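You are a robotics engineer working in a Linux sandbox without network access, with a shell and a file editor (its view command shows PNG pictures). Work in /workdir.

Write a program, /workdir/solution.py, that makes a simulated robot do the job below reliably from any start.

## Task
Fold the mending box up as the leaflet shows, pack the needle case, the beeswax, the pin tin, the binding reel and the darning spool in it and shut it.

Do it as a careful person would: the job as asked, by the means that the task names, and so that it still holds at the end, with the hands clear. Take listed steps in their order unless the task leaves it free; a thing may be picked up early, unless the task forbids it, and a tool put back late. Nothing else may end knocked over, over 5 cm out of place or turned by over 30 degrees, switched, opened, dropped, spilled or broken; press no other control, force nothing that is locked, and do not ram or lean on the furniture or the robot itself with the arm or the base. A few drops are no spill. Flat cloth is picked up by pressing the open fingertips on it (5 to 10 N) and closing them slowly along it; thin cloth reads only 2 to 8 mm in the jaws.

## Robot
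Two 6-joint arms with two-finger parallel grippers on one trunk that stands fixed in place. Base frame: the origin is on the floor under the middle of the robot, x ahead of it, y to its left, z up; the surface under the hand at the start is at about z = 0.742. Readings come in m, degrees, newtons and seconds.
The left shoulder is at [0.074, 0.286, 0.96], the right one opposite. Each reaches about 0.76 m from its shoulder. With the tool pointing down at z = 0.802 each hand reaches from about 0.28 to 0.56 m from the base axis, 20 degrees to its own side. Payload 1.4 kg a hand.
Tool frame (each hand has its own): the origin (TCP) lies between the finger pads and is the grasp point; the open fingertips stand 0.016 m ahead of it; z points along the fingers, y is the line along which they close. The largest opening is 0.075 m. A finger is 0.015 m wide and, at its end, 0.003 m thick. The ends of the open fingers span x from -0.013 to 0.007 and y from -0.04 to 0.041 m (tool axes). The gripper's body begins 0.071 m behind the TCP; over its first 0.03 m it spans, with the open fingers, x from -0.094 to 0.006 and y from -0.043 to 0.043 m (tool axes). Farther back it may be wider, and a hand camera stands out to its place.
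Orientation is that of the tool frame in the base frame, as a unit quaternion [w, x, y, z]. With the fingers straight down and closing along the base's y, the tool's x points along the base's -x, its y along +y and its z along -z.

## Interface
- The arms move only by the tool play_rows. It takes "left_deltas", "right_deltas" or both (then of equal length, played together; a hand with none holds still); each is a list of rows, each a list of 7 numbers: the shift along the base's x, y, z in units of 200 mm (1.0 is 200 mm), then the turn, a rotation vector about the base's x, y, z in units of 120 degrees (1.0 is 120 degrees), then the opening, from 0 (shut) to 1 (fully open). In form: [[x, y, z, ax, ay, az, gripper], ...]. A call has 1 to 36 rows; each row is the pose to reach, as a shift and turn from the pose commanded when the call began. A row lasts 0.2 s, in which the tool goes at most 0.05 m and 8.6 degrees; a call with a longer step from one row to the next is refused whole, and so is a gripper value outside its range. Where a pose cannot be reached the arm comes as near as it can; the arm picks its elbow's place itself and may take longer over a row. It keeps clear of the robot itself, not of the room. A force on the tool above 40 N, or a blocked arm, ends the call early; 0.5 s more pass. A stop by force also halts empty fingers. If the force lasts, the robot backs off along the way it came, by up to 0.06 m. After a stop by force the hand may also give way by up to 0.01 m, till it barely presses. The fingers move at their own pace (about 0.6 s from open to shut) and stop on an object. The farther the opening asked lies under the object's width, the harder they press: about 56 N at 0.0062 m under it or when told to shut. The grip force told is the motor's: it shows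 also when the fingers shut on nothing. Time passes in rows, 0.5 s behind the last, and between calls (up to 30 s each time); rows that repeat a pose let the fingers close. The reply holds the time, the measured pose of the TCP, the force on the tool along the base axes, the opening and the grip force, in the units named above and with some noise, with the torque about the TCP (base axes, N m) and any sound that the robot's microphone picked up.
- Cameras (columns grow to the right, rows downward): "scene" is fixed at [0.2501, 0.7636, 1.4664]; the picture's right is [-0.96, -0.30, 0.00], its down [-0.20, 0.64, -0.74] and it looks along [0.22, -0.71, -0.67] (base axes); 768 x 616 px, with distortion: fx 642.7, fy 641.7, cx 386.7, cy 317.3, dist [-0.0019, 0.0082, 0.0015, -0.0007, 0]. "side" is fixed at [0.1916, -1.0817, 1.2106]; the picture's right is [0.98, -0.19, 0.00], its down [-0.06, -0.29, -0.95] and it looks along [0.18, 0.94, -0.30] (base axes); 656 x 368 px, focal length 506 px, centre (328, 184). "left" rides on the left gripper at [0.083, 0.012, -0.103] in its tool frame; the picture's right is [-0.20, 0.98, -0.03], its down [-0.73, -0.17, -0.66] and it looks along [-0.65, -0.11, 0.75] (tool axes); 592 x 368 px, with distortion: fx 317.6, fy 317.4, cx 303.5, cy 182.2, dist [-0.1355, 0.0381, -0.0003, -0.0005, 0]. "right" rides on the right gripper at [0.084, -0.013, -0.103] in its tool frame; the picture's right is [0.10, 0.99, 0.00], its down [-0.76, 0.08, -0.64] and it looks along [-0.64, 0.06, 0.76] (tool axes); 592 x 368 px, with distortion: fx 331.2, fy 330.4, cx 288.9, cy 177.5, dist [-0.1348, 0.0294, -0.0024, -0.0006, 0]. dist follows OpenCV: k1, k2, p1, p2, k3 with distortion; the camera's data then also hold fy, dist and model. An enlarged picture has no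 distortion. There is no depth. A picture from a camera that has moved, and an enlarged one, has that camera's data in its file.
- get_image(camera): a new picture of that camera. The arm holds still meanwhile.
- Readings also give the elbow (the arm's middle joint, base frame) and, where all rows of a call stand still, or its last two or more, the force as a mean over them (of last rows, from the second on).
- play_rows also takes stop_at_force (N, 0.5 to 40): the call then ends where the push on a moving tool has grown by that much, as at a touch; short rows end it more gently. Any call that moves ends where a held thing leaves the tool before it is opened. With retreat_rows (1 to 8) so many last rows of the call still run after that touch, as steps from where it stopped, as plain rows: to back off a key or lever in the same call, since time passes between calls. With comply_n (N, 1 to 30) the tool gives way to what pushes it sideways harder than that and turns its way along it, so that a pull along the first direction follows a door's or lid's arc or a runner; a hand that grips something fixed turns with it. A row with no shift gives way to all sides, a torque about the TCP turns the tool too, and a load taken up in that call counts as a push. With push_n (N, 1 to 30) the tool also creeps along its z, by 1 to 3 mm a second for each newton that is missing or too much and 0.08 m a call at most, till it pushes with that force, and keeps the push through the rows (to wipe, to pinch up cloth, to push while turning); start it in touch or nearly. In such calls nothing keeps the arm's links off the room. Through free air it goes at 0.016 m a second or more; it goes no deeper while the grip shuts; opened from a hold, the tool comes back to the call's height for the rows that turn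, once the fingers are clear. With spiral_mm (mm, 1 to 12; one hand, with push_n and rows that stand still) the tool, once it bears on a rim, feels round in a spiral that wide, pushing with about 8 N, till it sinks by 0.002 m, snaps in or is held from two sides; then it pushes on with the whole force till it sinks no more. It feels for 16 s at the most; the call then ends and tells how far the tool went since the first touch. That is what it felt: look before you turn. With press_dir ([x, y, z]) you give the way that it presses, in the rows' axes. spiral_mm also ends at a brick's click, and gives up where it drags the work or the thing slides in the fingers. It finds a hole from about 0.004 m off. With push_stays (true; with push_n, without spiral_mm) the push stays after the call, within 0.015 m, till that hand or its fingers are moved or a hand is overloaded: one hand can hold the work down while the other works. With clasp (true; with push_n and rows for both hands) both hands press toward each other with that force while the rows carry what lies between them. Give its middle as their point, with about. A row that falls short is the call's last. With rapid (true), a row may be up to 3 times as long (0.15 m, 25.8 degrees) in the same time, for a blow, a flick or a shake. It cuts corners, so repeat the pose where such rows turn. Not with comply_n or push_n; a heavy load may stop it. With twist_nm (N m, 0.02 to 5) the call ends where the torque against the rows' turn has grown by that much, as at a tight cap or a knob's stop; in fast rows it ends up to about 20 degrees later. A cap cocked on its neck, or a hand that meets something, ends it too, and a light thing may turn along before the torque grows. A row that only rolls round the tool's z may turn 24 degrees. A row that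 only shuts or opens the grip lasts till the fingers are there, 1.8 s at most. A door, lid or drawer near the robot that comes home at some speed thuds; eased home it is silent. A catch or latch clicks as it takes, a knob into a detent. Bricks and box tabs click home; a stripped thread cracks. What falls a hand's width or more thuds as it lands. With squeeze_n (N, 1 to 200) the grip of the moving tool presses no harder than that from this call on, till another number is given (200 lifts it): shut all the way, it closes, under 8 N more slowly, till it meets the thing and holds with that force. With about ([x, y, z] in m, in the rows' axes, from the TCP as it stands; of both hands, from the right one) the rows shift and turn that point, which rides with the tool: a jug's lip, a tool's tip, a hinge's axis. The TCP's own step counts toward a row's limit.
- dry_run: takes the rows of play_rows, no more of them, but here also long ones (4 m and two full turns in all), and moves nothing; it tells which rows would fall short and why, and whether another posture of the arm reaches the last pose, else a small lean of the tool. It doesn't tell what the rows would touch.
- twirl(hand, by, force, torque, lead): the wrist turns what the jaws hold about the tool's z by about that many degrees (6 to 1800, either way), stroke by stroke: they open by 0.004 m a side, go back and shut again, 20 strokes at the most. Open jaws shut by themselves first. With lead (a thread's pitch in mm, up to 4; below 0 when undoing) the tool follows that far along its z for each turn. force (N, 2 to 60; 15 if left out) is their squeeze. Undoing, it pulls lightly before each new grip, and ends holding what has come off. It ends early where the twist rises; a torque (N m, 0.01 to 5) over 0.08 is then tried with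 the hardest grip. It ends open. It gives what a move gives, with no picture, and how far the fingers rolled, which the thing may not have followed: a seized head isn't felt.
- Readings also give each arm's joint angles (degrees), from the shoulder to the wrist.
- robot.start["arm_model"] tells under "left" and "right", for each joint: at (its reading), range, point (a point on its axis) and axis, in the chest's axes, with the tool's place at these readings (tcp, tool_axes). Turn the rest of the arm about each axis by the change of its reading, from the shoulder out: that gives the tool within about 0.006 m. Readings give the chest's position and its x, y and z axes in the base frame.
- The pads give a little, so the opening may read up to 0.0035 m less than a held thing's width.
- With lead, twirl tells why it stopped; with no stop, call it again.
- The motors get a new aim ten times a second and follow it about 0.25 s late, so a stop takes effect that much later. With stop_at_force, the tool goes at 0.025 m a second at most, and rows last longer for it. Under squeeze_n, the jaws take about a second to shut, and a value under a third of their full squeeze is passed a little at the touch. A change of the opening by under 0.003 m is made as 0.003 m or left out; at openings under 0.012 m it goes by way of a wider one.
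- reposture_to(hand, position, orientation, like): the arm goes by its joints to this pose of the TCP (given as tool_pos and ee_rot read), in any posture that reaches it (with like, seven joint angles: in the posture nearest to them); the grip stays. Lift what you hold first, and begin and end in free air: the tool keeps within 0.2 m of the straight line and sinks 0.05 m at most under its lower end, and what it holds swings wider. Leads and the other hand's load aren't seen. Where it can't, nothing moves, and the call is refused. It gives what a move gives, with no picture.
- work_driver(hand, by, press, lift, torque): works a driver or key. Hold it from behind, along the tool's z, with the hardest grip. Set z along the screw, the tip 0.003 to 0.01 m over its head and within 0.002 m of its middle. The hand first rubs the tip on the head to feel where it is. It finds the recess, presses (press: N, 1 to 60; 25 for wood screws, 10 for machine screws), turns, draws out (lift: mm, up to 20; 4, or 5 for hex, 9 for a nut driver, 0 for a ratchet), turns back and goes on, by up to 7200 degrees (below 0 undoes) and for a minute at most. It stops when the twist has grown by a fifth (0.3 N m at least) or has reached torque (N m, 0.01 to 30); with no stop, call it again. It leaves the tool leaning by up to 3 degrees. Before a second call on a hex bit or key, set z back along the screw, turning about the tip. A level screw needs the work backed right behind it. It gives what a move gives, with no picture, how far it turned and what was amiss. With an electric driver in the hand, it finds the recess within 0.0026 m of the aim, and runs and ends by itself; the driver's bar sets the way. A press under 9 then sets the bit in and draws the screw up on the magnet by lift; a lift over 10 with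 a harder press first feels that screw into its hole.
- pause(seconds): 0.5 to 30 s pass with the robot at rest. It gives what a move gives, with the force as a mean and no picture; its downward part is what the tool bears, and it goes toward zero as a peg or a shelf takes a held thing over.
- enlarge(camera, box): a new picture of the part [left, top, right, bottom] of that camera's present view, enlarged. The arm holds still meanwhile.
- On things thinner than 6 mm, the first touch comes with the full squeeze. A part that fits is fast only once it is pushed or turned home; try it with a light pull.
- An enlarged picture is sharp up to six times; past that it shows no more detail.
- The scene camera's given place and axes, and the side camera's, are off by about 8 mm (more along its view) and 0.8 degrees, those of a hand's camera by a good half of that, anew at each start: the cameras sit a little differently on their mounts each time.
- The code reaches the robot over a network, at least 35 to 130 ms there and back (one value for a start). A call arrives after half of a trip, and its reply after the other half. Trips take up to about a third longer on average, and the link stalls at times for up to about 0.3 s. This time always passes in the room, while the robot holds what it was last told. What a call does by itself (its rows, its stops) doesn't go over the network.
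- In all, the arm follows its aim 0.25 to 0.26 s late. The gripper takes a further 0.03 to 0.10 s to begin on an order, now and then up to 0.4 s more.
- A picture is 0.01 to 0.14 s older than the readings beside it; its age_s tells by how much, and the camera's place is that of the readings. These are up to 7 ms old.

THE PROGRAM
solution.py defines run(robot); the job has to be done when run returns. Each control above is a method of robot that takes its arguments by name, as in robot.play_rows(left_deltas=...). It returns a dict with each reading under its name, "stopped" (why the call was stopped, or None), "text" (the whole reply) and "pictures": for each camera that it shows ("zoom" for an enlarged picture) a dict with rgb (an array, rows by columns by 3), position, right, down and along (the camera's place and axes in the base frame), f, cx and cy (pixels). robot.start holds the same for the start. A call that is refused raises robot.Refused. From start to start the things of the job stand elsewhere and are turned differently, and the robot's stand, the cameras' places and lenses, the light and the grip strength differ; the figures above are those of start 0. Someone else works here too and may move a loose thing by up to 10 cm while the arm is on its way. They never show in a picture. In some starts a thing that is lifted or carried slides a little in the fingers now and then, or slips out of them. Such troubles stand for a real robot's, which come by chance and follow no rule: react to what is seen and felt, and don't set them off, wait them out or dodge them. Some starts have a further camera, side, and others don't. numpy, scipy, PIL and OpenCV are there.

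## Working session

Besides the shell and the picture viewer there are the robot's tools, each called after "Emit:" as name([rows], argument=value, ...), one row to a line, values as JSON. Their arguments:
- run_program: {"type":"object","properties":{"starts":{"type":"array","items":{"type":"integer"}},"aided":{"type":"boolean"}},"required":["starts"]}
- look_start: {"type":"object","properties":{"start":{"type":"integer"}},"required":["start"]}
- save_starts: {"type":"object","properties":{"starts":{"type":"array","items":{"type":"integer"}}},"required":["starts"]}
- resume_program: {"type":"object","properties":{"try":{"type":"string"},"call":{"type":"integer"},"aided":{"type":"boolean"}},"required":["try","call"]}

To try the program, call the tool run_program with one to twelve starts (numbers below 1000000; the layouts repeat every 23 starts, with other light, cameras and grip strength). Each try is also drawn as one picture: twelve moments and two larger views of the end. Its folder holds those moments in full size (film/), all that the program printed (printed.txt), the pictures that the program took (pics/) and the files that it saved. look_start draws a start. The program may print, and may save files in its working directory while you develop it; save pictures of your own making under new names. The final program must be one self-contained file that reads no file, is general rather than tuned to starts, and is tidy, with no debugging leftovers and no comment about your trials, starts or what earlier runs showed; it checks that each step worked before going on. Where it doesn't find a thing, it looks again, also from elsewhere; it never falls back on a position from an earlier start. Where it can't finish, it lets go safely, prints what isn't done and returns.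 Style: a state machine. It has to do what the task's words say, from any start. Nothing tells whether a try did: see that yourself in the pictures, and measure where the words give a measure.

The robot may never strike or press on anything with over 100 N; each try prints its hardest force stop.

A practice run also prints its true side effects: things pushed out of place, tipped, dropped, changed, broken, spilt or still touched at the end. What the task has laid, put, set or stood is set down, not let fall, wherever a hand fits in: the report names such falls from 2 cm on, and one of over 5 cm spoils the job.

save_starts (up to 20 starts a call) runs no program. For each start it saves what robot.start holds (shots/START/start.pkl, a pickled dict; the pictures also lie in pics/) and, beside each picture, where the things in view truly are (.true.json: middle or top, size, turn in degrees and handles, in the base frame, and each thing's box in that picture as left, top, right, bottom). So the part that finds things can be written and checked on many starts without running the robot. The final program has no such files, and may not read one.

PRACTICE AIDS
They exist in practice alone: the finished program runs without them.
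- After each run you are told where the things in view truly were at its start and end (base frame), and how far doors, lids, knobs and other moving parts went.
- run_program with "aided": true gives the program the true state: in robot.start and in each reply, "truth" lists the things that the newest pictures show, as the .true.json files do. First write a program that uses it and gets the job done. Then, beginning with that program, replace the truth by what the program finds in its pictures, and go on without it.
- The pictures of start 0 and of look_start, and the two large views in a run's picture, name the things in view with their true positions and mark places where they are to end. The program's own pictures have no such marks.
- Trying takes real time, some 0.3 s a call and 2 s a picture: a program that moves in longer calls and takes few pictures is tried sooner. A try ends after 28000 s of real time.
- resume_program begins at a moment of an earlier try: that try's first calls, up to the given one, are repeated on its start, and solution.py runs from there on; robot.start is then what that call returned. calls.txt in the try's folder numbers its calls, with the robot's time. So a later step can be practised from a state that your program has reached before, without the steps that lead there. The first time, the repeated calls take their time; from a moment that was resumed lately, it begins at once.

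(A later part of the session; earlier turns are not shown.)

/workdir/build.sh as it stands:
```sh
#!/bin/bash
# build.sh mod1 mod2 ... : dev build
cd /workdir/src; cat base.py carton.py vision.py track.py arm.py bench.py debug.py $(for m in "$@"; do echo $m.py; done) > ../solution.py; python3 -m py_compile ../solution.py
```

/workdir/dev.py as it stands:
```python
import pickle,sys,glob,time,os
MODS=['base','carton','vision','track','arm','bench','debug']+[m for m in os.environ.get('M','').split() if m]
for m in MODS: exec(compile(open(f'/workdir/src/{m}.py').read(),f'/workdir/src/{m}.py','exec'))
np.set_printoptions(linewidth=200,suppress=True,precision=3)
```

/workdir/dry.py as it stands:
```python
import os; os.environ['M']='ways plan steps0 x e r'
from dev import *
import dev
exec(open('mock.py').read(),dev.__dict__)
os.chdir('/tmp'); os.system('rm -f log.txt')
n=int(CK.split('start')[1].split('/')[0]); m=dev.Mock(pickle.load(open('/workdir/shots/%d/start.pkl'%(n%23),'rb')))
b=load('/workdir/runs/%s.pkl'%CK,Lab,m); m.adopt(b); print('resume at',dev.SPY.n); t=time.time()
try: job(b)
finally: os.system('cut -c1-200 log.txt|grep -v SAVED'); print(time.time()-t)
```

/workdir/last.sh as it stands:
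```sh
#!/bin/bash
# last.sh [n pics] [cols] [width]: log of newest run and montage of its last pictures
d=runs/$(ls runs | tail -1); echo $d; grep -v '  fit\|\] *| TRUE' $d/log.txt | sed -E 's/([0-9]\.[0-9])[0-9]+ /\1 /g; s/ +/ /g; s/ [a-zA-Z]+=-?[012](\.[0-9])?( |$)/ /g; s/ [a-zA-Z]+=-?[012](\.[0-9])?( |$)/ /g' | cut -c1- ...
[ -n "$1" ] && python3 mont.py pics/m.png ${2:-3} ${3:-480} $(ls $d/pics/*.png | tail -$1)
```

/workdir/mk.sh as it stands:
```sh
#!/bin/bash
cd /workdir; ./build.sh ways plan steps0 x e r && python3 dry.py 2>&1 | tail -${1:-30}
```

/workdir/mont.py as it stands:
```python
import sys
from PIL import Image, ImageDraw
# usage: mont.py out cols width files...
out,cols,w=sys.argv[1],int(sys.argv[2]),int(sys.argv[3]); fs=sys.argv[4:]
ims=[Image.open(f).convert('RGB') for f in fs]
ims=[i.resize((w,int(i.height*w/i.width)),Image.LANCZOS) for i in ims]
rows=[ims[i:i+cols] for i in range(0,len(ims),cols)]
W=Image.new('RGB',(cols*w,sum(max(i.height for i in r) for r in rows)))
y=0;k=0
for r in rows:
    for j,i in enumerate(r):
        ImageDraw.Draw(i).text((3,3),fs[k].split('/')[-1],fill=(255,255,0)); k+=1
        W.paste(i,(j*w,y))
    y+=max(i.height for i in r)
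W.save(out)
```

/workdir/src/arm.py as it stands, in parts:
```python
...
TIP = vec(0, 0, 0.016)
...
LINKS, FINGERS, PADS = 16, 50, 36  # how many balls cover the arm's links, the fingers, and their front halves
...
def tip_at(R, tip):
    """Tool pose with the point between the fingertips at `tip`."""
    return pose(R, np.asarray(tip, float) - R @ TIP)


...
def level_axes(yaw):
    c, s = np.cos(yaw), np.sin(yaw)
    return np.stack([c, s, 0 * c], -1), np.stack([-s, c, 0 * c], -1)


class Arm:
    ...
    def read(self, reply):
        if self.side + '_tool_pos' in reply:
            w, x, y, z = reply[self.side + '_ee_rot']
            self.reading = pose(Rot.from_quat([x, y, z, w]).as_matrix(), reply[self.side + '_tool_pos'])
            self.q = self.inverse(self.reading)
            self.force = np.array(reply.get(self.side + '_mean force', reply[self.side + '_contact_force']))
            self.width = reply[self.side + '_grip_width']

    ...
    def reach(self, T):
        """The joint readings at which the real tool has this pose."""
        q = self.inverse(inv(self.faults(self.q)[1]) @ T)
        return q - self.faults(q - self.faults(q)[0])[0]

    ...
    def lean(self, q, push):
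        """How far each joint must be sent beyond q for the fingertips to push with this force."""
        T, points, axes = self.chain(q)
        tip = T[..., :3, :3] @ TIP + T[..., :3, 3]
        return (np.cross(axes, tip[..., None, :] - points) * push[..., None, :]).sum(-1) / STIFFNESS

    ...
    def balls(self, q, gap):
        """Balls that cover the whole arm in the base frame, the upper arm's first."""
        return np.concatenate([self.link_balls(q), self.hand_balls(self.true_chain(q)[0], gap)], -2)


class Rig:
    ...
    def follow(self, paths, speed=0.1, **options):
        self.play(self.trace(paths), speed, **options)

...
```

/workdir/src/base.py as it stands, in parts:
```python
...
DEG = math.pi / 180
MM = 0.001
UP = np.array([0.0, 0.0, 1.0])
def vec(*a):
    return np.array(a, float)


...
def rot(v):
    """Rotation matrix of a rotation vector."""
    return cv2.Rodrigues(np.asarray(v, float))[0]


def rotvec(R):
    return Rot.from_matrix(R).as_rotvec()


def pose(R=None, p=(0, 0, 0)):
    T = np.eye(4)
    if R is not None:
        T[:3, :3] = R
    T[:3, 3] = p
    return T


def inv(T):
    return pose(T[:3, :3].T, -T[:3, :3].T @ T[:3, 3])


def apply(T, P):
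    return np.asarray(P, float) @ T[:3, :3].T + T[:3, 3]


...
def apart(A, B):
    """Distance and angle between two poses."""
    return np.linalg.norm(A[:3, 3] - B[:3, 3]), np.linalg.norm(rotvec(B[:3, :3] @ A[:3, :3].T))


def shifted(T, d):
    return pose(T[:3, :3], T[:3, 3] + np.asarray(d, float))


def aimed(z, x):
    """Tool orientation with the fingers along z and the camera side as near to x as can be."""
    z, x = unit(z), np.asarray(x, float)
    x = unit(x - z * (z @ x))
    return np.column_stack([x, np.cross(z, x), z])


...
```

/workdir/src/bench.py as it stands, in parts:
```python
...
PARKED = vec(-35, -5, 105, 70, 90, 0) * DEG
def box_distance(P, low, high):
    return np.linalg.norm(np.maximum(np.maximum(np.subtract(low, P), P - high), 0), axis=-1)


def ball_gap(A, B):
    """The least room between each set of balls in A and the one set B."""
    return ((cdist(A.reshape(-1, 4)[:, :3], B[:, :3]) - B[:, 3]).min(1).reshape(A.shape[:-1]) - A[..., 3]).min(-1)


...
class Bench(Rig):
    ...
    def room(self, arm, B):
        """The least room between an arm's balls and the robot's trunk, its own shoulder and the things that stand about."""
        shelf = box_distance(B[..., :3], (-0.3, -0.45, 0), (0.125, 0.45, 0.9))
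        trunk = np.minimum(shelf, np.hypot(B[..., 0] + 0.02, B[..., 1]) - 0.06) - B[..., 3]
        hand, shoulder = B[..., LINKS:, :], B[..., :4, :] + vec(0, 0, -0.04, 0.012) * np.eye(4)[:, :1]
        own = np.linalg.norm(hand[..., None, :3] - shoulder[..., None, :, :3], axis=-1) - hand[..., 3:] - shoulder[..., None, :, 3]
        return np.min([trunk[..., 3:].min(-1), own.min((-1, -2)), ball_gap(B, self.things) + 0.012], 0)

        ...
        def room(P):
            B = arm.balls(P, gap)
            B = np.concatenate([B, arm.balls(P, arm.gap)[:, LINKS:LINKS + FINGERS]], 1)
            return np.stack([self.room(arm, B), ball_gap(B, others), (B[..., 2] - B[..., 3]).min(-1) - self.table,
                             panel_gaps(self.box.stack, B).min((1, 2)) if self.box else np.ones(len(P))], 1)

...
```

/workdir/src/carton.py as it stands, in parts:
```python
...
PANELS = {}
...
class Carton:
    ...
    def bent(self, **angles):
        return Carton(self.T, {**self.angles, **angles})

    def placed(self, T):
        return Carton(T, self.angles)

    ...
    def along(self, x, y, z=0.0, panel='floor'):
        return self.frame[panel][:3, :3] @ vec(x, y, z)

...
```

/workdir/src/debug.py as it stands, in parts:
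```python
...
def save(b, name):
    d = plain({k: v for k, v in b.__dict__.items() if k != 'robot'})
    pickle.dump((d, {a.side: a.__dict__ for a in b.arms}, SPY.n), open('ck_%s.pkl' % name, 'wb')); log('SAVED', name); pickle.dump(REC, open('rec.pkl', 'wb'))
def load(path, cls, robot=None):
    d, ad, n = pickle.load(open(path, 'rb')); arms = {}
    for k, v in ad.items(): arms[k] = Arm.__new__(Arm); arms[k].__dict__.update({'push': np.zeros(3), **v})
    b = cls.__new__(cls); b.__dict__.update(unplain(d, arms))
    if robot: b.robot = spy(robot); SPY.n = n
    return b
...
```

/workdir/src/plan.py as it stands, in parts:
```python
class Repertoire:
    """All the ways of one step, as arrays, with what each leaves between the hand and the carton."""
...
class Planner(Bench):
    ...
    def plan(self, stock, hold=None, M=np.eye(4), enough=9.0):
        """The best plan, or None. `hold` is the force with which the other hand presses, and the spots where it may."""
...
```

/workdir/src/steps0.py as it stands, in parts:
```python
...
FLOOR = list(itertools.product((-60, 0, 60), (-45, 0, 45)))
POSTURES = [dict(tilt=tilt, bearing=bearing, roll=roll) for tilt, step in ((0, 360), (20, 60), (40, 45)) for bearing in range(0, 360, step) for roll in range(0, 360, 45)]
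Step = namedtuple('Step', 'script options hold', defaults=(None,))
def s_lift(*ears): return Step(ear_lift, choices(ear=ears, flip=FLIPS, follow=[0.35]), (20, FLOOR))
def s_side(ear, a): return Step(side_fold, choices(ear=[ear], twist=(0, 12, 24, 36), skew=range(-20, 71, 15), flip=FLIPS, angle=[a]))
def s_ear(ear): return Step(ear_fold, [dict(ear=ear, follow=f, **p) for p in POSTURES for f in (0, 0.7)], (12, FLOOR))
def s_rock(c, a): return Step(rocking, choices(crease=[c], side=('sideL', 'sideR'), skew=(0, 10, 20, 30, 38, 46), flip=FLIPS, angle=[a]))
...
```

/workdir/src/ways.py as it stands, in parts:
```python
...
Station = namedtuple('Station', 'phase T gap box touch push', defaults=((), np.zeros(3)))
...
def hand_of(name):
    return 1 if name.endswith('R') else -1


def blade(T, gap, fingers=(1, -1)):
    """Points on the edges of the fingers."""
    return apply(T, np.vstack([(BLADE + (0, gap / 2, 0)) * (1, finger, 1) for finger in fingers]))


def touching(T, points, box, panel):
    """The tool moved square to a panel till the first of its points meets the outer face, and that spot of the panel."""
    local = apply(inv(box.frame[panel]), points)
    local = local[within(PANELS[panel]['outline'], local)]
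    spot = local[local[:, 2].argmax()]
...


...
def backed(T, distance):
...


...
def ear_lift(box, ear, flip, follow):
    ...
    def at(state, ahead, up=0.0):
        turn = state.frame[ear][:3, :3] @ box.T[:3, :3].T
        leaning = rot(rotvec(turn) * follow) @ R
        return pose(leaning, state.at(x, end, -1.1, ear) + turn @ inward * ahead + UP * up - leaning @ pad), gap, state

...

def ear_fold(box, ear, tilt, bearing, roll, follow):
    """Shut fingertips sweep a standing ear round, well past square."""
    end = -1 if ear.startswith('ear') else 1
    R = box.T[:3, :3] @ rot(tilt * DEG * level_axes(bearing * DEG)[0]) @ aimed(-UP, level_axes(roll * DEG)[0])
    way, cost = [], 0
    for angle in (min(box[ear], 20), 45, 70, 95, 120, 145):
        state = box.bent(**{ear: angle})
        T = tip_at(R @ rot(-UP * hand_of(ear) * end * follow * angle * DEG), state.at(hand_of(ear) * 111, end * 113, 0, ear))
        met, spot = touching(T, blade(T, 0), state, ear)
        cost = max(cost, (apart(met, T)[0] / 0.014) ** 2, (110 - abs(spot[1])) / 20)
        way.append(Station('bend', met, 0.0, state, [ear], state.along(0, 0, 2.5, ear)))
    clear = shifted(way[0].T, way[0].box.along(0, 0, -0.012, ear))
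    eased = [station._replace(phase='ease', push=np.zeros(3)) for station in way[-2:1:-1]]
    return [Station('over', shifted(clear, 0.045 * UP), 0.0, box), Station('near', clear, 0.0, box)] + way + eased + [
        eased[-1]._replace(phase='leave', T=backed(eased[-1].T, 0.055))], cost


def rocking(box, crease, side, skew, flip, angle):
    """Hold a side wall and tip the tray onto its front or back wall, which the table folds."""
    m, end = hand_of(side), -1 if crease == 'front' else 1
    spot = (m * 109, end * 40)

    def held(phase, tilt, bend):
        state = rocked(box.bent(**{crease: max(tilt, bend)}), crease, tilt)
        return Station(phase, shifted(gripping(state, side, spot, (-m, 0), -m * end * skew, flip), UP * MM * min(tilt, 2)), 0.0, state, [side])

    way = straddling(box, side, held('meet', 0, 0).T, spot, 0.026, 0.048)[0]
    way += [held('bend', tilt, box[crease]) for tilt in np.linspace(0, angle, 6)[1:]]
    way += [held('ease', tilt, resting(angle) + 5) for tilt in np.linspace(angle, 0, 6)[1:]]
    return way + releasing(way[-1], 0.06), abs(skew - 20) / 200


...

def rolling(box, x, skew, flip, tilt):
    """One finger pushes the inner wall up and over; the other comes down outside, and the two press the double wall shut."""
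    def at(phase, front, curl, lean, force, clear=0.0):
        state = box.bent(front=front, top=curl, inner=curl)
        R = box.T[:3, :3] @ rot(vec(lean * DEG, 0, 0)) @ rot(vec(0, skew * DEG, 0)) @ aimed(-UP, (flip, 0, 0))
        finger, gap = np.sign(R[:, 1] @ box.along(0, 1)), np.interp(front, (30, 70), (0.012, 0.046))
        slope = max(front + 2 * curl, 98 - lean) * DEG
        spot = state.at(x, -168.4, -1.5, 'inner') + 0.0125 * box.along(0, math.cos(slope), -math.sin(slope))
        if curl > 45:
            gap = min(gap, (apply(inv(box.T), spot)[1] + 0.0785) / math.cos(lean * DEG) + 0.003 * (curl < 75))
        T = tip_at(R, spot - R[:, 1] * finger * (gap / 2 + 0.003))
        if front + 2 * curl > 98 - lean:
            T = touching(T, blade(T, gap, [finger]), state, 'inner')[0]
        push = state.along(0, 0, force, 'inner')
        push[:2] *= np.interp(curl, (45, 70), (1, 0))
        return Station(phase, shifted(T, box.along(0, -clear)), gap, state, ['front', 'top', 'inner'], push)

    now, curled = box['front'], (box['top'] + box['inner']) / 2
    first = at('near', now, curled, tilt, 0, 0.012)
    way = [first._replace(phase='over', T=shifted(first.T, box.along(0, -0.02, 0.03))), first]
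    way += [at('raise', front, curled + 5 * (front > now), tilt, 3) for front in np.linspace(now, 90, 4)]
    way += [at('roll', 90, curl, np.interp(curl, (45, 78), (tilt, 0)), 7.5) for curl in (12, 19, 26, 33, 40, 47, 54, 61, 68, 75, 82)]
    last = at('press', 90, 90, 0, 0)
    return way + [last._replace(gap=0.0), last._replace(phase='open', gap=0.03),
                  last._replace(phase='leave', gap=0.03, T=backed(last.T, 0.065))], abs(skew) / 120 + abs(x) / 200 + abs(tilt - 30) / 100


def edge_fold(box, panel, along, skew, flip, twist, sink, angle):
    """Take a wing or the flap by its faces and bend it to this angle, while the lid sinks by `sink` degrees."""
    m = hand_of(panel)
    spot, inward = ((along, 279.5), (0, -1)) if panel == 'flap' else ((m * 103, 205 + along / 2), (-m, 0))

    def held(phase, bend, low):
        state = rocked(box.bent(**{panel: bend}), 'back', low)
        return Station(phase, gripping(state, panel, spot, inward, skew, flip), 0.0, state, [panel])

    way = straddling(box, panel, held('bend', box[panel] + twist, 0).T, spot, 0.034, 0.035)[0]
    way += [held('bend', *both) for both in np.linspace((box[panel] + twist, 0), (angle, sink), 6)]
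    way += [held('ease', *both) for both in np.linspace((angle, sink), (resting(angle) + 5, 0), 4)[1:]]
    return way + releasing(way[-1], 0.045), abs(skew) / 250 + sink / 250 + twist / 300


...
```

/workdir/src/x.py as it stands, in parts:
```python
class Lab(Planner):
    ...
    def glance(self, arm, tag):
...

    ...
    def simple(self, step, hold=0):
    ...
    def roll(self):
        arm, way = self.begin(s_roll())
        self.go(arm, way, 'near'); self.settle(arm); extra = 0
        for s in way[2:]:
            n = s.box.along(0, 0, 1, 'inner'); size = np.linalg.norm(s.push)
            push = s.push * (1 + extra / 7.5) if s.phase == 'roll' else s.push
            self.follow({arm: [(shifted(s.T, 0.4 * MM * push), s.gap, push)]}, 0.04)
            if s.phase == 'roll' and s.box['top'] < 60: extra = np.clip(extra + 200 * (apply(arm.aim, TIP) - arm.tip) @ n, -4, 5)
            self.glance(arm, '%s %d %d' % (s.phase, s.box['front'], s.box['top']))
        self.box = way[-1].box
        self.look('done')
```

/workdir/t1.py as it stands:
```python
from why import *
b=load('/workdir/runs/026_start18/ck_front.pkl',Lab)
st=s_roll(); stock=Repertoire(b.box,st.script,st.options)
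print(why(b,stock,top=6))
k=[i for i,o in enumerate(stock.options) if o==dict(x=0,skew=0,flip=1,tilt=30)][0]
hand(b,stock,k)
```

View /workdir/pics/m.png

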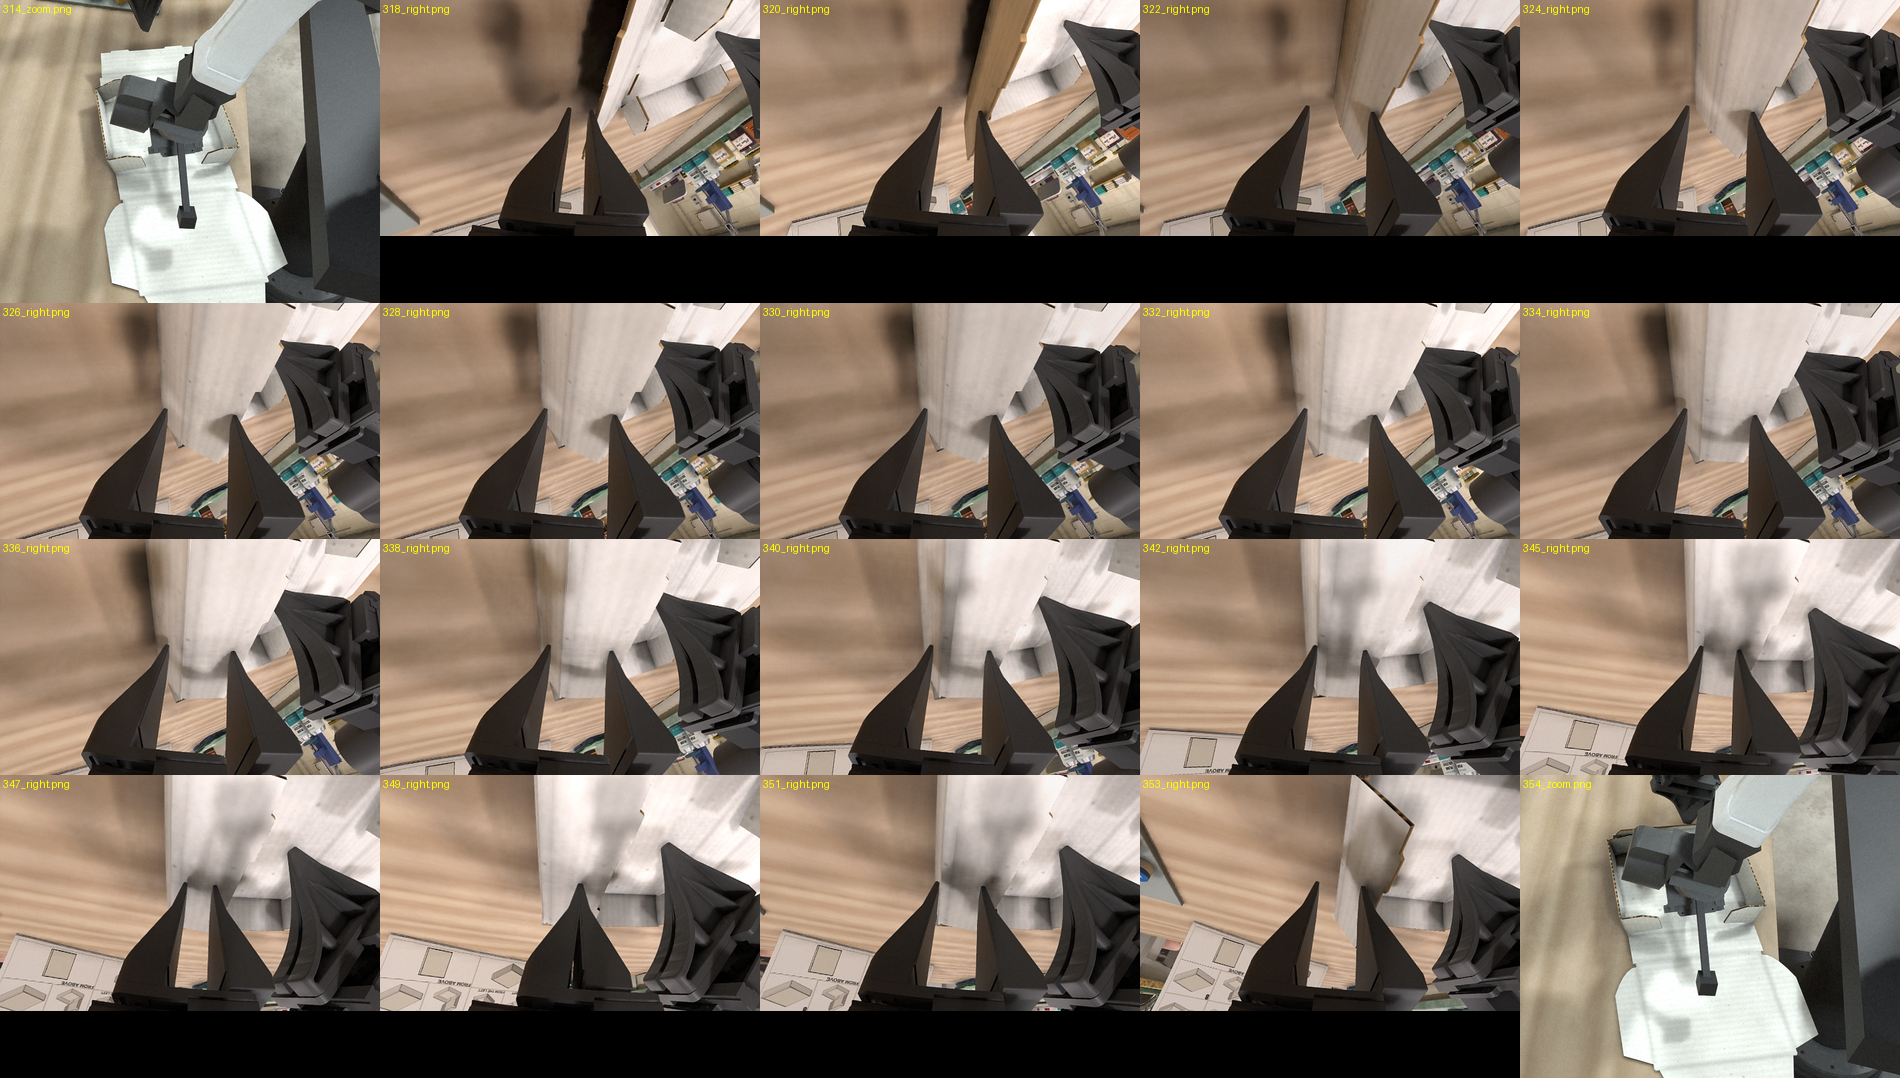

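```bash
cd /workdir
python3 - <<'E'
s=open('src/ways.py').read()
a=s.index("def ear_fold("); b=s.index("def rocking(")
s=s[:a]+'''def leaning(box, tilt, bearing, roll):
    return box.T[:3, :3] @ rot(tilt * DEG * level_axes(bearing * DEG)[0]) @ aimed(-UP, level_axes(roll * DEG)[0])


def bearing_on(R, gap, fingers, box, panel, edge, depth):
    """Tool pose in which the fingers bear on a wall's outer face this far in from its edge, or with their flank on that edge."""
    F, axis = box.frame[panel], PANELS[panel]['axis']
    inward, z = np.cross(axis, UP), R[:, 2] @ F[:3, :3]
    slope = rot(axis * max(0, math.atan2(-z[2], z @ inward)))
    inward, ahead, edge = F[:3, :3] @ slope @ inward, F[:3, :3] @ slope @ UP, box.at(*edge, -1.5, panel)
    P = blade(pose(R), gap, fingers)
    start = P[(P @ inward).argmax()]
    P = P[(start - P) @ inward < depth] - start
    return pose(R, edge + depth * inward - start - (P @ ahead).max() * ahead)


def side_press(box, side, along, tilt, bearing, roll, follow, angle):
    """Shut fingertips push a side wall over until it nearly lies on the floor."""
    m, R = hand_of(side), leaning(box, tilt, bearing, roll)

    def at(phase, bend, force):
        state = box.bent(**{side: bend})
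        turned = rot(box.along(0, -m) * follow * (bend - 100) * DEG) @ R
        return Station(phase, bearing_on(turned, 0, (1, -1), state, side, (m * 134.9, along), 0.012), 0.0, state, [side], state.along(0, 0, force, side))

    way = [at('bend', bend, 5) for bend in np.linspace(box[side], angle, 7)]
    way += [at('ease', bend, 0) for bend in np.linspace(angle, 90, 4)[1:]]
    near = shifted(way[0].T, box.along(m * 0.012, 0))
    return [Station('over', backed(near, 0.04), 0.0, box), Station('near', near, 0.0, box)] + way + [
        way[-1]._replace(phase='leave', T=shifted(way[-1].T, box.along(m * 0.01, 0, 0.04)))], abs(along) / 150 + abs(R[:, 0] @ box.along(1, 0)) / 4


def ear_fold(box, ear, tilt, bearing, roll, follow, angle):
    """Shut fingertips sweep a standing ear round, well past square."""
    end, R = -1 if ear.startswith('ear') else 1, leaning(box, tilt, bearing, roll)
    way, cost = [], 0
    for bend in np.linspace(min(box[ear], 20), angle, 6):
        state = box.bent(**{ear: bend})
        T = tip_at(R @ rot(-UP * hand_of(ear) * end * follow * bend * DEG), state.at(hand_of(ear) * 111, end * 113, 0, ear))
        met, spot = touching(T, blade(T, 0), state, ear)
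        cost = max(cost, (apart(met, T)[0] / 0.014) ** 2, (110 - abs(spot[1])) / 20)
        way.append(Station('bend', met, 0.0, state, [ear], state.along(0, 0, 1.5, ear)))
    clear = shifted(way[0].T, way[0].box.along(0, 0, -0.012, ear))
    eased = [station._replace(phase='ease', push=np.zeros(3)) for station in way[-2:1:-1]]
    return [Station('over', shifted(clear, 0.045 * UP), 0.0, box), Station('near', clear, 0.0, box)] + way + eased + [
        eased[-1]._replace(phase='leave', T=backed(eased[-1].T, 0.055))], cost


'''+s[b:]
a=s.index("def rolling("); b=s.index("def edge_fold(")
s=s[:a]+'''def rolling(box, x, skew, flip, tilt):
    """One finger pushes the inner wall up and over; the other comes down outside, and the two press the double wall shut."""
    def at(phase, front, top, inner, force):
        state, curl = box.bent(front=front, top=top, inner=inner), top + inner
        R = box.T[:3, :3] @ rot(vec(np.interp(curl, (90, 155), (tilt, 0)) * DEG, 0, 0)) @ rot(vec(0, skew * DEG, 0)) @ aimed(-UP, (flip, 0, 0))
        finger, gap = np.sign(R[:, 1] @ box.along(0, 1)), np.interp(front, (30, 70), (0.012, 0.046))
        if curl > 90:
            gap = min(gap, apply(inv(box.T), state.at(x, -156, -1.5, 'inner'))[1] + 0.0785 + 0.005 * (curl < 170))
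        push = state.along(0, 0, force, 'inner')
        push[:2] *= np.interp(curl, (90, 140), (1, 0))
        return Station(phase, bearing_on(R, gap, [finger], state, 'inner', (x, -168.4), 0.0125), gap, state, ['front', 'top', 'inner'], push)

    now, top, inner = box['front'], box['top'], box['inner']
    first = at('near', now, top, inner, 0)
    way = [first._replace(phase='over', T=shifted(first.T, box.along(0, -0.03, 0.03))), first._replace(T=shifted(first.T, box.along(0, -0.012)))]
    way += [at('raise', front, top + 6, inner + 5, 2) for front in np.linspace(now, 90, 4)]
    way += [at('roll', 91, curl, 13, 5) for curl in (15, 30, 45, 60, 75, 90)]
    way += [at('roll', 90, 92, curl, 6) for curl in (25, 38, 50, 62, 74)]
    last = at('press', 90, 90, 90, 0)
    return way + [last._replace(gap=0.0), last._replace(phase='open', gap=0.03),
                  last._replace(phase='leave', gap=0.03, T=backed(last.T, 0.065))], abs(skew) / 120 + abs(x) / 200 + abs(tilt - 30) / 100


'''+s[b:]
s=s.replace("        leaning = rot(rotvec(turn) * follow) @ R\n        return pose(leaning, state.at(x, end, -1.1, ear) + turn @ inward * ahead + UP * up - leaning @ pad)","        turned = rot(rotvec(turn) * follow) @ R\n        return pose(turned, state.at(x, end, -1.1, ear) + turn @ inward * ahead + UP * up - turned @ pad)")
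open('src/ways.py','w').write(s)
s=open('src/steps0.py').read()
s=s.replace("def s_ear(ear): return Step(ear_fold, [dict(ear=ear, follow=f, **p)","def s_press(side, a): return Step(side_press, [dict(side=side, along=y, follow=0.4, angle=a, **p) for p in POSTURES for y in (-30, 30)], (20, FLOOR))\ndef s_ear(ear, a=140): return Step(ear_fold, [dict(ear=ear, follow=f, angle=a, **p)")
open('src/steps0.py','w').write(s)
s=open('src/x.py').read()
s=s.replace("""            push = s.push * (1 + extra / 7.5) if s.phase == 'roll' else s.push
            self.follow({arm: [(shifted(s.T, 0.4 * MM * push), s.gap, push)]}, 0.04)
            if s.phase == 'roll' and s.box['top'] < 60: extra = np.clip(extra + 200 * (apply(arm.aim, TIP) - arm.tip) @ n, -4, 5)
            self.glance(arm, '%s %d %d' % (s.phase, s.box['front'], s.box['top']))""","""            push = s.push * (1 + extra / 6) if s.phase == 'roll' else s.push
            self.follow({arm: [(shifted(s.T, 0.4 * MM * push), s.gap, push)]}, 0.04)
            if s.phase == 'roll': extra = np.clip(extra + 200 * (apply(arm.aim, TIP) - arm.tip) @ n, -4, 5)
            self.glance(arm, '%s %d %d %d' % (s.phase, s.box['front'], s.box['top'], s.box['inner']))""")
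open('src/x.py','w').write(s)
E
cat > src/e.py <<'E'

CK = '024_start18/ck_cal'
def job(b):
    for e in ('rearL', 'earR'):
        b.simple(s_lift(e))
        b.simple(s_side(e, 90))
        b.simple(s_press(PANELS[e]['parent'], 158), 2)
        save(b, e)
    for e in ('earL', 'earR', 'rearL', 'rearR'): b.simple(s_ear(e))
    save(b, 'ears')
    b.simple(s_rock('front', 65)); save(b, 'front')
    b.roll(); save(b, 'roll')
E
./mk.sh
```

```text
[63 18s] == side_fold left {'ear': 'rearL', 'twist': 24, 'skew': 10, 'flip': -1, 'angle': 90} 0.92 None
[74 43s] == side_press left {'side': 'sideL', 'along': 30, 'follow': 0.4, 'angle': 158, 'tilt': 20, 'bearing': 300, 'roll': 270} 0.79 [ 60.    -45.      3.224]
[84 64s] relocate 0.36 0.15 -70
[84 64s] == carrying left {'panel': 'sideL', 'along': -40, 'twist': 0, 'skew': 0, 'flip': -1} 1.0 None
[94 82s] == ear_lift right {'ear': 'earR', 'flip': 1, 'follow': 0.35} 0.47 [ 0.    45.     4.793]
[102 100s] == side_fold right {'ear': 'earR', 'twist': 36, 'skew': 10, 'flip': 1, 'angle': 90} 0.51 None
[113 124s] == side_press right {'side': 'sideR', 'along': -30, 'follow': 0.4, 'angle': 158, 'tilt': 40, 'bearing': 0, 'roll': 270} 0.66 [ 0.    45.     4.793]
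[123 147s] relocate 0.36 0.15 -10
[123 147s] == carrying left {'panel': 'sideL', 'along': 0, 'twist': 0, 'skew': 0, 'flip': -1} 1.0 None
[133 168s] == ear_fold right {'ear': 'earL', 'follow': 0, 'angle': 140, 'tilt': 40, 'bearing': 0, 'roll': 270} 0.71 [ 0.  45.   1.2]
[141 186s] == ear_fold right {'ear': 'earR', 'follow': 0.7, 'angle': 140, 'tilt': 40, 'bearing': 0, 'roll': 225} 0.73 [-60.   45.    1.2]
[152 210s] == ear_fold left {'ear': 'rearL', 'follow': 0, 'angle': 140, 'tilt': 40, 'bearing': 180, 'roll': 270} 0.79 [-60.  -45.    1.2]
[163 230s] == ear_fold left {'ear': 'rearR', 'follow': 0, 'angle': 140, 'tilt': 40, 'bearing': 180, 'roll': 270} 0.77 [  0.    -45.      3.224]
[174 254s] == rocking left {'crease': 'front', 'side': 'sideL', 'skew': 30, 'flip': 1, 'angle': 65} 0.95 None
resume at 55
20.25848698616028
Traceback (most recent call last):
  File "/workdir/dry.py", line 8, in <module>
    try: job(b)
         ~~~^^^
  File "/workdir/src/e.py", line 12, in job
    b.roll(); save(b, 'roll')
    ~~~~~~^^
  File "/workdir/src/x.py", line 67, in roll
    arm, way = self.begin(s_roll())
               ~~~~~~~~~~^^^^^^^^^^
  File "/workdir/src/x.py", line 33, in begin
    if plan is None: raise Stuck('no plan for ' + step.script.__name__)
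                     ^^^^^^^^^^^^^^^^^^^^^^^^^^^^^^^^^^^^^^^^^^^^^^^^^^
dev.Stuck: no plan for rolling
```

```bash
cd /workdir && python3 t1.py
```

```text
[('l', [-30, -40, 1, 20], {'q5': -0.2, 'hand': -7.7}), ('l', [-30, -40, 1, 30], {'q5': -0.2, 'hand': -7.7}), ('l', [-30, -40, 1, 40], {'q3': -0.7, 'q5': -0.1, 'hand': -7.7}), ('l', [0, -40, 1, 20], {'q5': -0.8, 'hand': -7.7}), ('l', [0, -40, 1, 30], {'q5': -0.8, 'hand': -7.7}), ('l', [0, -40, 1, 40], {'q3': -0.6, 'q5': -0.8, 'hand': -7.7})]
over pads earL 105.1 low 49.3 | body inner 109.3 low 87.1 gap 12
near pads earL 86.0 low 19.3 | body inner 74.5 low 57.1 gap 12
raise pads earL 71.3 low 26.8 | body inner 69.3 low 64.6 gap 12
raise pads earR 58.7 low 45.0 | body inner 69.9 low 82.8 gap 26
raise pads earR 47.7 low 51.4 | body inner 71.4 low 89.2 gap 45
raise pads earL 43.4 low 54.8 | body earL 73.9 low 92.6 gap 46
roll pads earL 36.4 low 52.4 | body earL 64.7 low 90.2 gap 46
roll pads earL 29.8 low 47.2 | body earL 54.7 low 85.1 gap 46
roll pads earL 24.0 low 39.8 | body earL 44.6 low 77.7 gap 46
roll pads earL 18.8 low 34.8 | body earL 29.8 low 72.6 gap 46
roll pads floor 0.3 low 1.8 | body earL 0.1 low 39.6 gap 46
roll pads earL -6.3 low -10.9 | body earL -4.1 low 30.7 gap 43
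roll pads earL -7.1 low -18.1 | body earL -4.7 low 27.0 gap 41
roll pads earL -7.8 low -23.8 | body earL -5.0 low 24.0 gap 37
roll pads floor -3.9 low -27.4 | body earL -6.4 low 22.3 gap 33
roll pads earL -7.0 low -29.8 | body earL -5.6 low 21.1 gap 28
roll pads floor -5.2 low -33.7 | body earL -3.4 low 17.3 gap 22
press pads earL -7.4 low -35.4 | body earL -10.5 low 15.6 gap 0
open pads floor -6.0 low -35.4 | body sideL -0.1 low 15.6 gap 30
leave pads earL 15.7 low 29.6 | body earL 30.8 low 80.6 gap 30
```

```bash
cd /workdir && sed -i 's/    start = P\[(P @ inward).argmax()\]/    start = P[(P @ (R[:, 2] + ahead \/ 3)).argmax()]/' src/ways.py && python3 t1.py | tail -12 && ./mk.sh 5
```

```text
roll pads earL 25.2 low 38.3 | body earL 45.6 low 76.1 gap 46
roll pads earL 23.4 low 31.5 | body earL 35.8 low 69.3 gap 46
roll pads earL 16.5 low 22.3 | body earL 29.1 low 60.2 gap 46
roll pads earL 14.0 low 18.6 | body earL 24.6 low 60.2 gap 43
roll pads earL 13.0 low 17.8 | body earL 22.8 low 62.9 gap 41
roll pads earL 11.7 low 17.1 | body earL 20.6 low 64.9 gap 37
roll pads earL 9.8 low 16.8 | body earL 18.7 low 66.4 gap 33
roll pads earL 8.0 low 16.7 | body earL 17.2 low 67.6 gap 28
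roll pads earL 6.2 low 14.6 | body earL 15.1 low 65.6 gap 22
press pads earL 3.3 low 13.6 | body earL 12.1 low 64.6 gap 0
open pads earL 8.4 low 13.6 | body earL 16.4 low 64.6 gap 30
leave pads earL 43.7 low 78.6 | body earL 78.2 low 129.6 gap 30
[163 230s] == ear_fold left {'ear': 'rearR', 'follow': 0, 'angle': 140, 'tilt': 40, 'bearing': 180, 'roll': 270} 0.77 [  0.    -45.      3.224]
[174 253s] == rocking left {'crease': 'front', 'side': 'sideL', 'skew': 30, 'flip': 1, 'angle': 65} 0.95 None
[185 279s] == rolling right {'x': 0, 'skew': 0, 'flip': -1, 'tilt': 30} 0.8 [-50.     35.      4.793]
resume at 55
20.222339630126953
```

Emit:
resume_program(try="024_start18", call=55, aided=true)

```text
start 18: the program ran to its end; ended at 201 s after 71 calls; force stops 0; side effects: pb box is still touched; picture: runs/028_start18/film.png
truly, at the start (base frame, m): mending box middle [0.409, 0.192, 0.742], turned -49.0 degrees; needle case middle [0.517, -0.211, 0.759], turned -22.0 degrees; mending box inside top [0.41, 0.193, 0.743], turned -49.0 degrees; beeswax middle [0.515, -0.129, 0.759], turned 44.0 degrees; pin tin middle [0.575, -0.125, 0.76], turned -82.0 degrees; binding reel middle [0.665, -0.204, 0.76], turned 62.0 degrees; darning spool middle [0.608, -0.204, 0.763], turned -128.0 degrees; mending box wall top middle [0.316, 0.111, 0.742], turned to -0.0 degrees (shut 90.0, open 0.0); mending box inner wall middle [0.298, 0.095, 0.742], turned to 0.0 degrees (shut 90.0, open 0.0); mending box front wall middle [0.335, 0.127, 0.742], turned to -0.0 degrees (shut 90.0, open 0.0); mending box right front ear middle [0.408, 0.041, 0.742], turned to -0.0 degrees (shut 90.0, open 0.0); mending box left front ear middle [0.259, 0.211, 0.742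], turned to -0.0 degrees (shut 90.0, open 0.0); mending box right side middle [0.483, 0.106, 0.742], turned to 0.0 degrees (shut 90.0, open 0.0); mending box left side middle [0.335, 0.277, 0.742], turned to 0.0 degrees (shut 90.0, open 0.0); mending box back wall middle [0.483, 0.256, 0.742], turned to -0.0 degrees (shut 90.0, open 0.0); mending box right back ear middle [0.557, 0.171, 0.742], turned to 0.0 degrees (shut 90.0, open 0.0)
truly, at the end (base frame, m): mending box middle [0.414, 0.197, 0.742], turned -39.0 degrees; needle case middle [0.517, -0.211, 0.759], turned -22.0 degrees; mending box inside top [0.415, 0.198, 0.743], turned -39.0 degrees; beeswax middle [0.515, -0.129, 0.759], turned 44.0 degrees; pin tin middle [0.575, -0.125, 0.76], turned -82.0 degrees; binding reel middle [0.665, -0.204, 0.76], turned 62.0 degrees; darning spool middle [0.608, -0.204, 0.763], turned -128.0 degrees; mending box left front ear middle [0.27, 0.184, 0.759], turned to -0.0 degrees (shut 90.0, open 0.0); mending box front wall middle [0.352, 0.121, 0.742], turned to 0.9 degrees (shut 90.0, open 0.0); mending box left side middle [0.333, 0.262, 0.76], turned to 54.5 degrees (shut 90.0, open 0.0); mending box wall top middle [0.336, 0.101, 0.743], turned to 0.0 degrees (shut 90.0, open 0.0); mending box inner wall middle [0.321, 0.082, 0.743], turned to 0.0 degrees (shut 90.0, open 0.0); mending box left back ear middle [0.399, 0.331, 0.766], turned to 27.0 degrees (shut 90.0, open 0.0); mending box back wall middle [0.475, 0.273, 0.742], turned to -0.0 degrees (shut 90.0, open 0.0); mending box right front ear middle [0.438, 0.048, 0.743], turned to 1.2 degrees (shut 90.0, open 0.0); mending box right side middle [0.502, 0.126, 0.742], turned to 0.8 degrees (shut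 90.0, open 0.0)
truly, parts that move: mending box wall top turns from 90 (shut) to 0 (open) degrees: -0 at the start, -0 to -0 on the way, 0 at the end; mending box inner wall turns from 90 (shut) to 0 (open) degrees: 0 at the start, 0 to 0 on the way, 0 at the end; mending box front wall turns from 90 (shut) to 0 (open) degrees: -0 at the start, -0 to 1 on the way, 0.9 at the end; mending box right front ear turns from 90 (shut) to 0 (open) degrees: -0 at the start, -0 to 1.3 on the way, 1.2 at the end; mending box left front ear turns from 90 (shut) to 0 (open) degrees: -0 at the start, -0 to -0 on the way, -0 at the end; mending box right side turns from 90 (shut) to 0 (open) degrees: 0 at the start, 0 to 0.8 on the way, 0.8 at the end; mending box left side turns from 90 (shut) to 0 (open) degrees: 0 at the start, 0 to 99.4 on the way, 54.5 at the end; mending box back wall turns from 90 (shut) to 0 (open) degrees: -0 at the start, -2.7 to -0 on the way, -0 at the end
```

```bash
cd /workdir && N=80 ./last.sh 12 4 400
```

```text
runs/028_start18
[55 0s] == ear_lift left {'ear': 'rearL', 'flip': -1, 'follow': 0.35} 0.8 [ 0. -45. 2.64]
[67 107s] meet err [ 2.3 -1.9 0.97] push [ 0. -3.5 -4. ] w 30.0 0
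[69 109s] lift err [ 1.9 0.7 -0.57] push [ 0. -1.3 -3.25] w 30.0 rearL=64.6 0
[71 110s] done | TRUE [0.409, 0.192, 0.742] -49.0 0 rearL=29.9
[71 110s] == side_fold left {'ear': 'rearL', 'twist': 24, 'skew': 10, 'flip': -1, 'angle': 90} 0.9 None
[81 130s] meet err [-1. 1.0 0.68] push [0. 0. 0.] w 25.8 0
[83 132s] grip err [ 4.0 -0.3 9.82] push [0. 0. 0.] w 2.3 sideL=16.1 0
[85 135s] bend err [ 1.1 -11.5 11.81] push [0. 0. 0.] w 2.3 rearL=43 sideL=81.8 2
[89 140s] done | TRUE [0.437, 0.189, 0.742] -36.0 0 rearL=28 sideL=39.9 
[89 140s] == side_press left {'side': 'sideL', 'along': 30, 'follow': 0.4, 'angle': 158, 'tilt': 20, 'bearing': 240, 'roll': 270} 0.7 [ 60. -45. 3.22]
[102 162s] bend err [-24.8 8.9 11.67] push [ 1.8 -0. -4.64] w 0.0 sideL=99.4 1
[106 168s] done | TRUE [0.437, 0.189, 0.742] -37.0 0 rearL=27 sideL=54.6 
[106 168s] SAVED rearL
[106 168s] relocate 0.4 0.2 -40
[106 168s] == carrying left {'panel': 'sideL', 'along': 0, 'twist': 0, 'skew': 0, 'flip': -1} 1.0 None
[116 183s] meet err [1.7 2.3 0.95] push [0. 0. 0.] w 31.9 0
[118 185s] grip err [1.7 2.3 0.15] push [0. 0. 0.] w 2.3 0
[122 190s] done | TRUE [0.414, 0.197, 0.742] -39.0 0 rearL=27 sideL=54.5
[122 190s] == ear_lift left {'ear': 'earR', 'flip': -1, 'follow': 0.35} 0.6 [-60. -45. 5.8]
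[126 201s] REPLY ["right hand out of reach, approached as far as the arm can: row 9 (row 9: the arm would meet the robot's body; short by 0.0 m and 2.0 degrees)"]
[126 201s] ^^^^^
 File "solution.py", line 633, in move
 self.follow({arm: [(T, arm.gap if gap is None else gap, push) for T in poses or [arm.aim]]}, speed, **options)
 ~~~~~~~~~~~^^^^^^^^^^^^^^^^^^^^^^^^^^^^^^^^^^^^^^^^^^^^^^^^^^^^^^^^^^^^^^^^^^^^^^^^^^^^^^^^^^^^^^^^^^^^^^^^^^^
 File "solution.py", line 630, in follow
 self.play(self.trace(paths), speed, **options)
 ~~~~~~~~~^^^^^^^^^^^^^^^^^^^^^^^^^^^^^^^^^^^^^
 File "solution.py", line 597, in play
 raise Stuck('the move was cut short: %s' % (reply['stopped'] or 'out of reach'))
<run_path>.Stuck: the move was cut short: out of reach
```

```bash
cd /workdir && ls runs/028_start18/film; python3 mont.py pics/m.png 2 800 $(ls runs/028_start18/film/*.png | tail -2)
```

```text
00_87s.png
01_93s.png
02_107s.png
03_114s.png
04_121s.png
05_135s.png
06_143s.png
07_162s.png
08_171s.png
09_180s.png
10_201s.png
11_201s.png
```

View /workdir/pics/m.png

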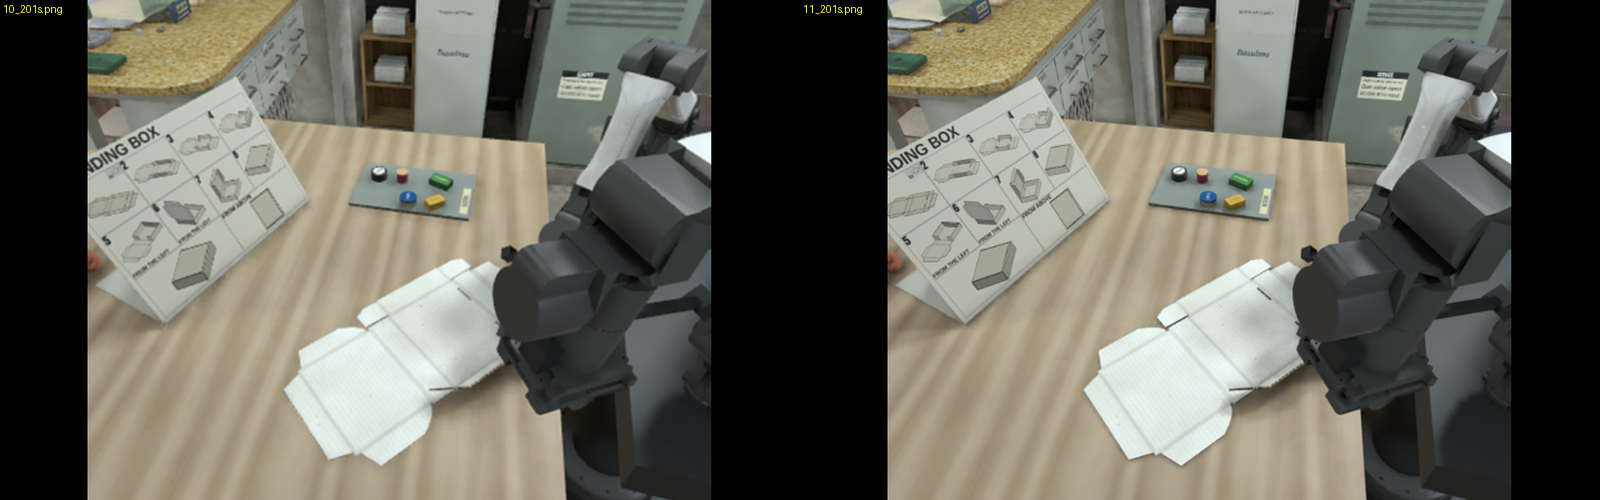

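```bash
cd /workdir && cat > t1.py <<'E'
from why import *
b=load('/workdir/runs/028_start18/ck_rearL.pkl',Lab)
def tp(c,y): return pose(rot(UP*y*DEG),c)
t0=b.truth0['mending box']; T=b.box0.T@inv(tp(t0['centre'],t0['yaw']))@tp((.414,.197,.742),-39); print(T[:3,3])
b.box=b.box.placed(T).bent(sideL=54)
st=s_lift('earR'); stock=Repertoire(b.box,st.script,st.options); p=b.plan(stock,st.hold); print(p.option,p.merit)
a=b.right; q=a.reach(p.pin); s=q+a.lean(q,-20*UP); print(q/DEG,s/DEG)
L=b.left.balls(PARKED,0.024)
for x in (q,s):
    B=a.balls(x,0.)
    shelf = box_distance(B[..., :3], (-0.3, -0.45, 0), (0.125, 0.45, 0.9))-B[:,3]
    print('shelf',shelf[3:].min(),shelf[3:].argmin()+3,'left',ball_gap(B,L),'room',b.room(a,B))
    own=cdist(B[LINKS:,:3],B[:14,:3])-B[LINKS:,3:]-B[:14,3]; print('own',own.min(),np.unravel_index(own.argmin(),own.shape),len(B)-LINKS)
    print(B[[4,5,11,14,15,16,-7,-6]])
E
python3 t1.py; python3 -c "
import json;d=json.load(open('/workdir/runs/028_start18/pics/'+sorted(__import__('os').listdir('/workdir/runs/028_start18/pics'))[-2]));print(d.keys())"; ls runs/028_start18
```

```text
[0.4   0.197 0.744]
{'ear': 'earR', 'flip': -1, 'follow': 0.35} 0.6188244179569873
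[ 66.579  50.298 101.201 -24.955  93.572 -48.554] [ 66.579  58.311 106.305  -3.566  90.55  -45.393]
shelf 0.04811366697902064 11 left 0.1723531958410284 room 0.04811366697902064
own -0.006697531912034524 (np.int64(64), np.int64(11)) 72
[[ 0.124 -0.13   1.093  0.048]
 [ 0.141 -0.092  1.126  0.048]
 [ 0.214  0.058  0.937  0.048]
 [ 0.254  0.145  0.935  0.038]
 [ 0.231  0.096  0.928  0.04 ]
 [ 0.324  0.197  0.748  0.002]
 [ 0.243  0.178  0.866  0.014]
 [ 0.324  0.051  0.79   0.018]]
shelf 0.022376488359139746 10 left 0.22464818114911692 room 0.022376488359139746
own -0.0066972419775418734 (np.int64(64), np.int64(11)) 72
[[ 0.132 -0.115  1.068  0.048]
 [ 0.15  -0.073  1.095  0.048]
 [ 0.204  0.034  0.873  0.048]
 [ 0.237  0.104  0.818  0.038]
 [ 0.216  0.06   0.843  0.04 ]
 [ 0.247  0.051  0.619  0.002]
 [ 0.207  0.1    0.748  0.014]
 [ 0.267 -0.055  0.724  0.018]]
dict_keys(['position', 'right', 'down', 'along', 'f', 'cx', 'cy', 'age_s'])
calls.txt
ck_rearL.pkl
film
film.png
log.txt
pics
printed.txt
rec.pkl
solution.py
```

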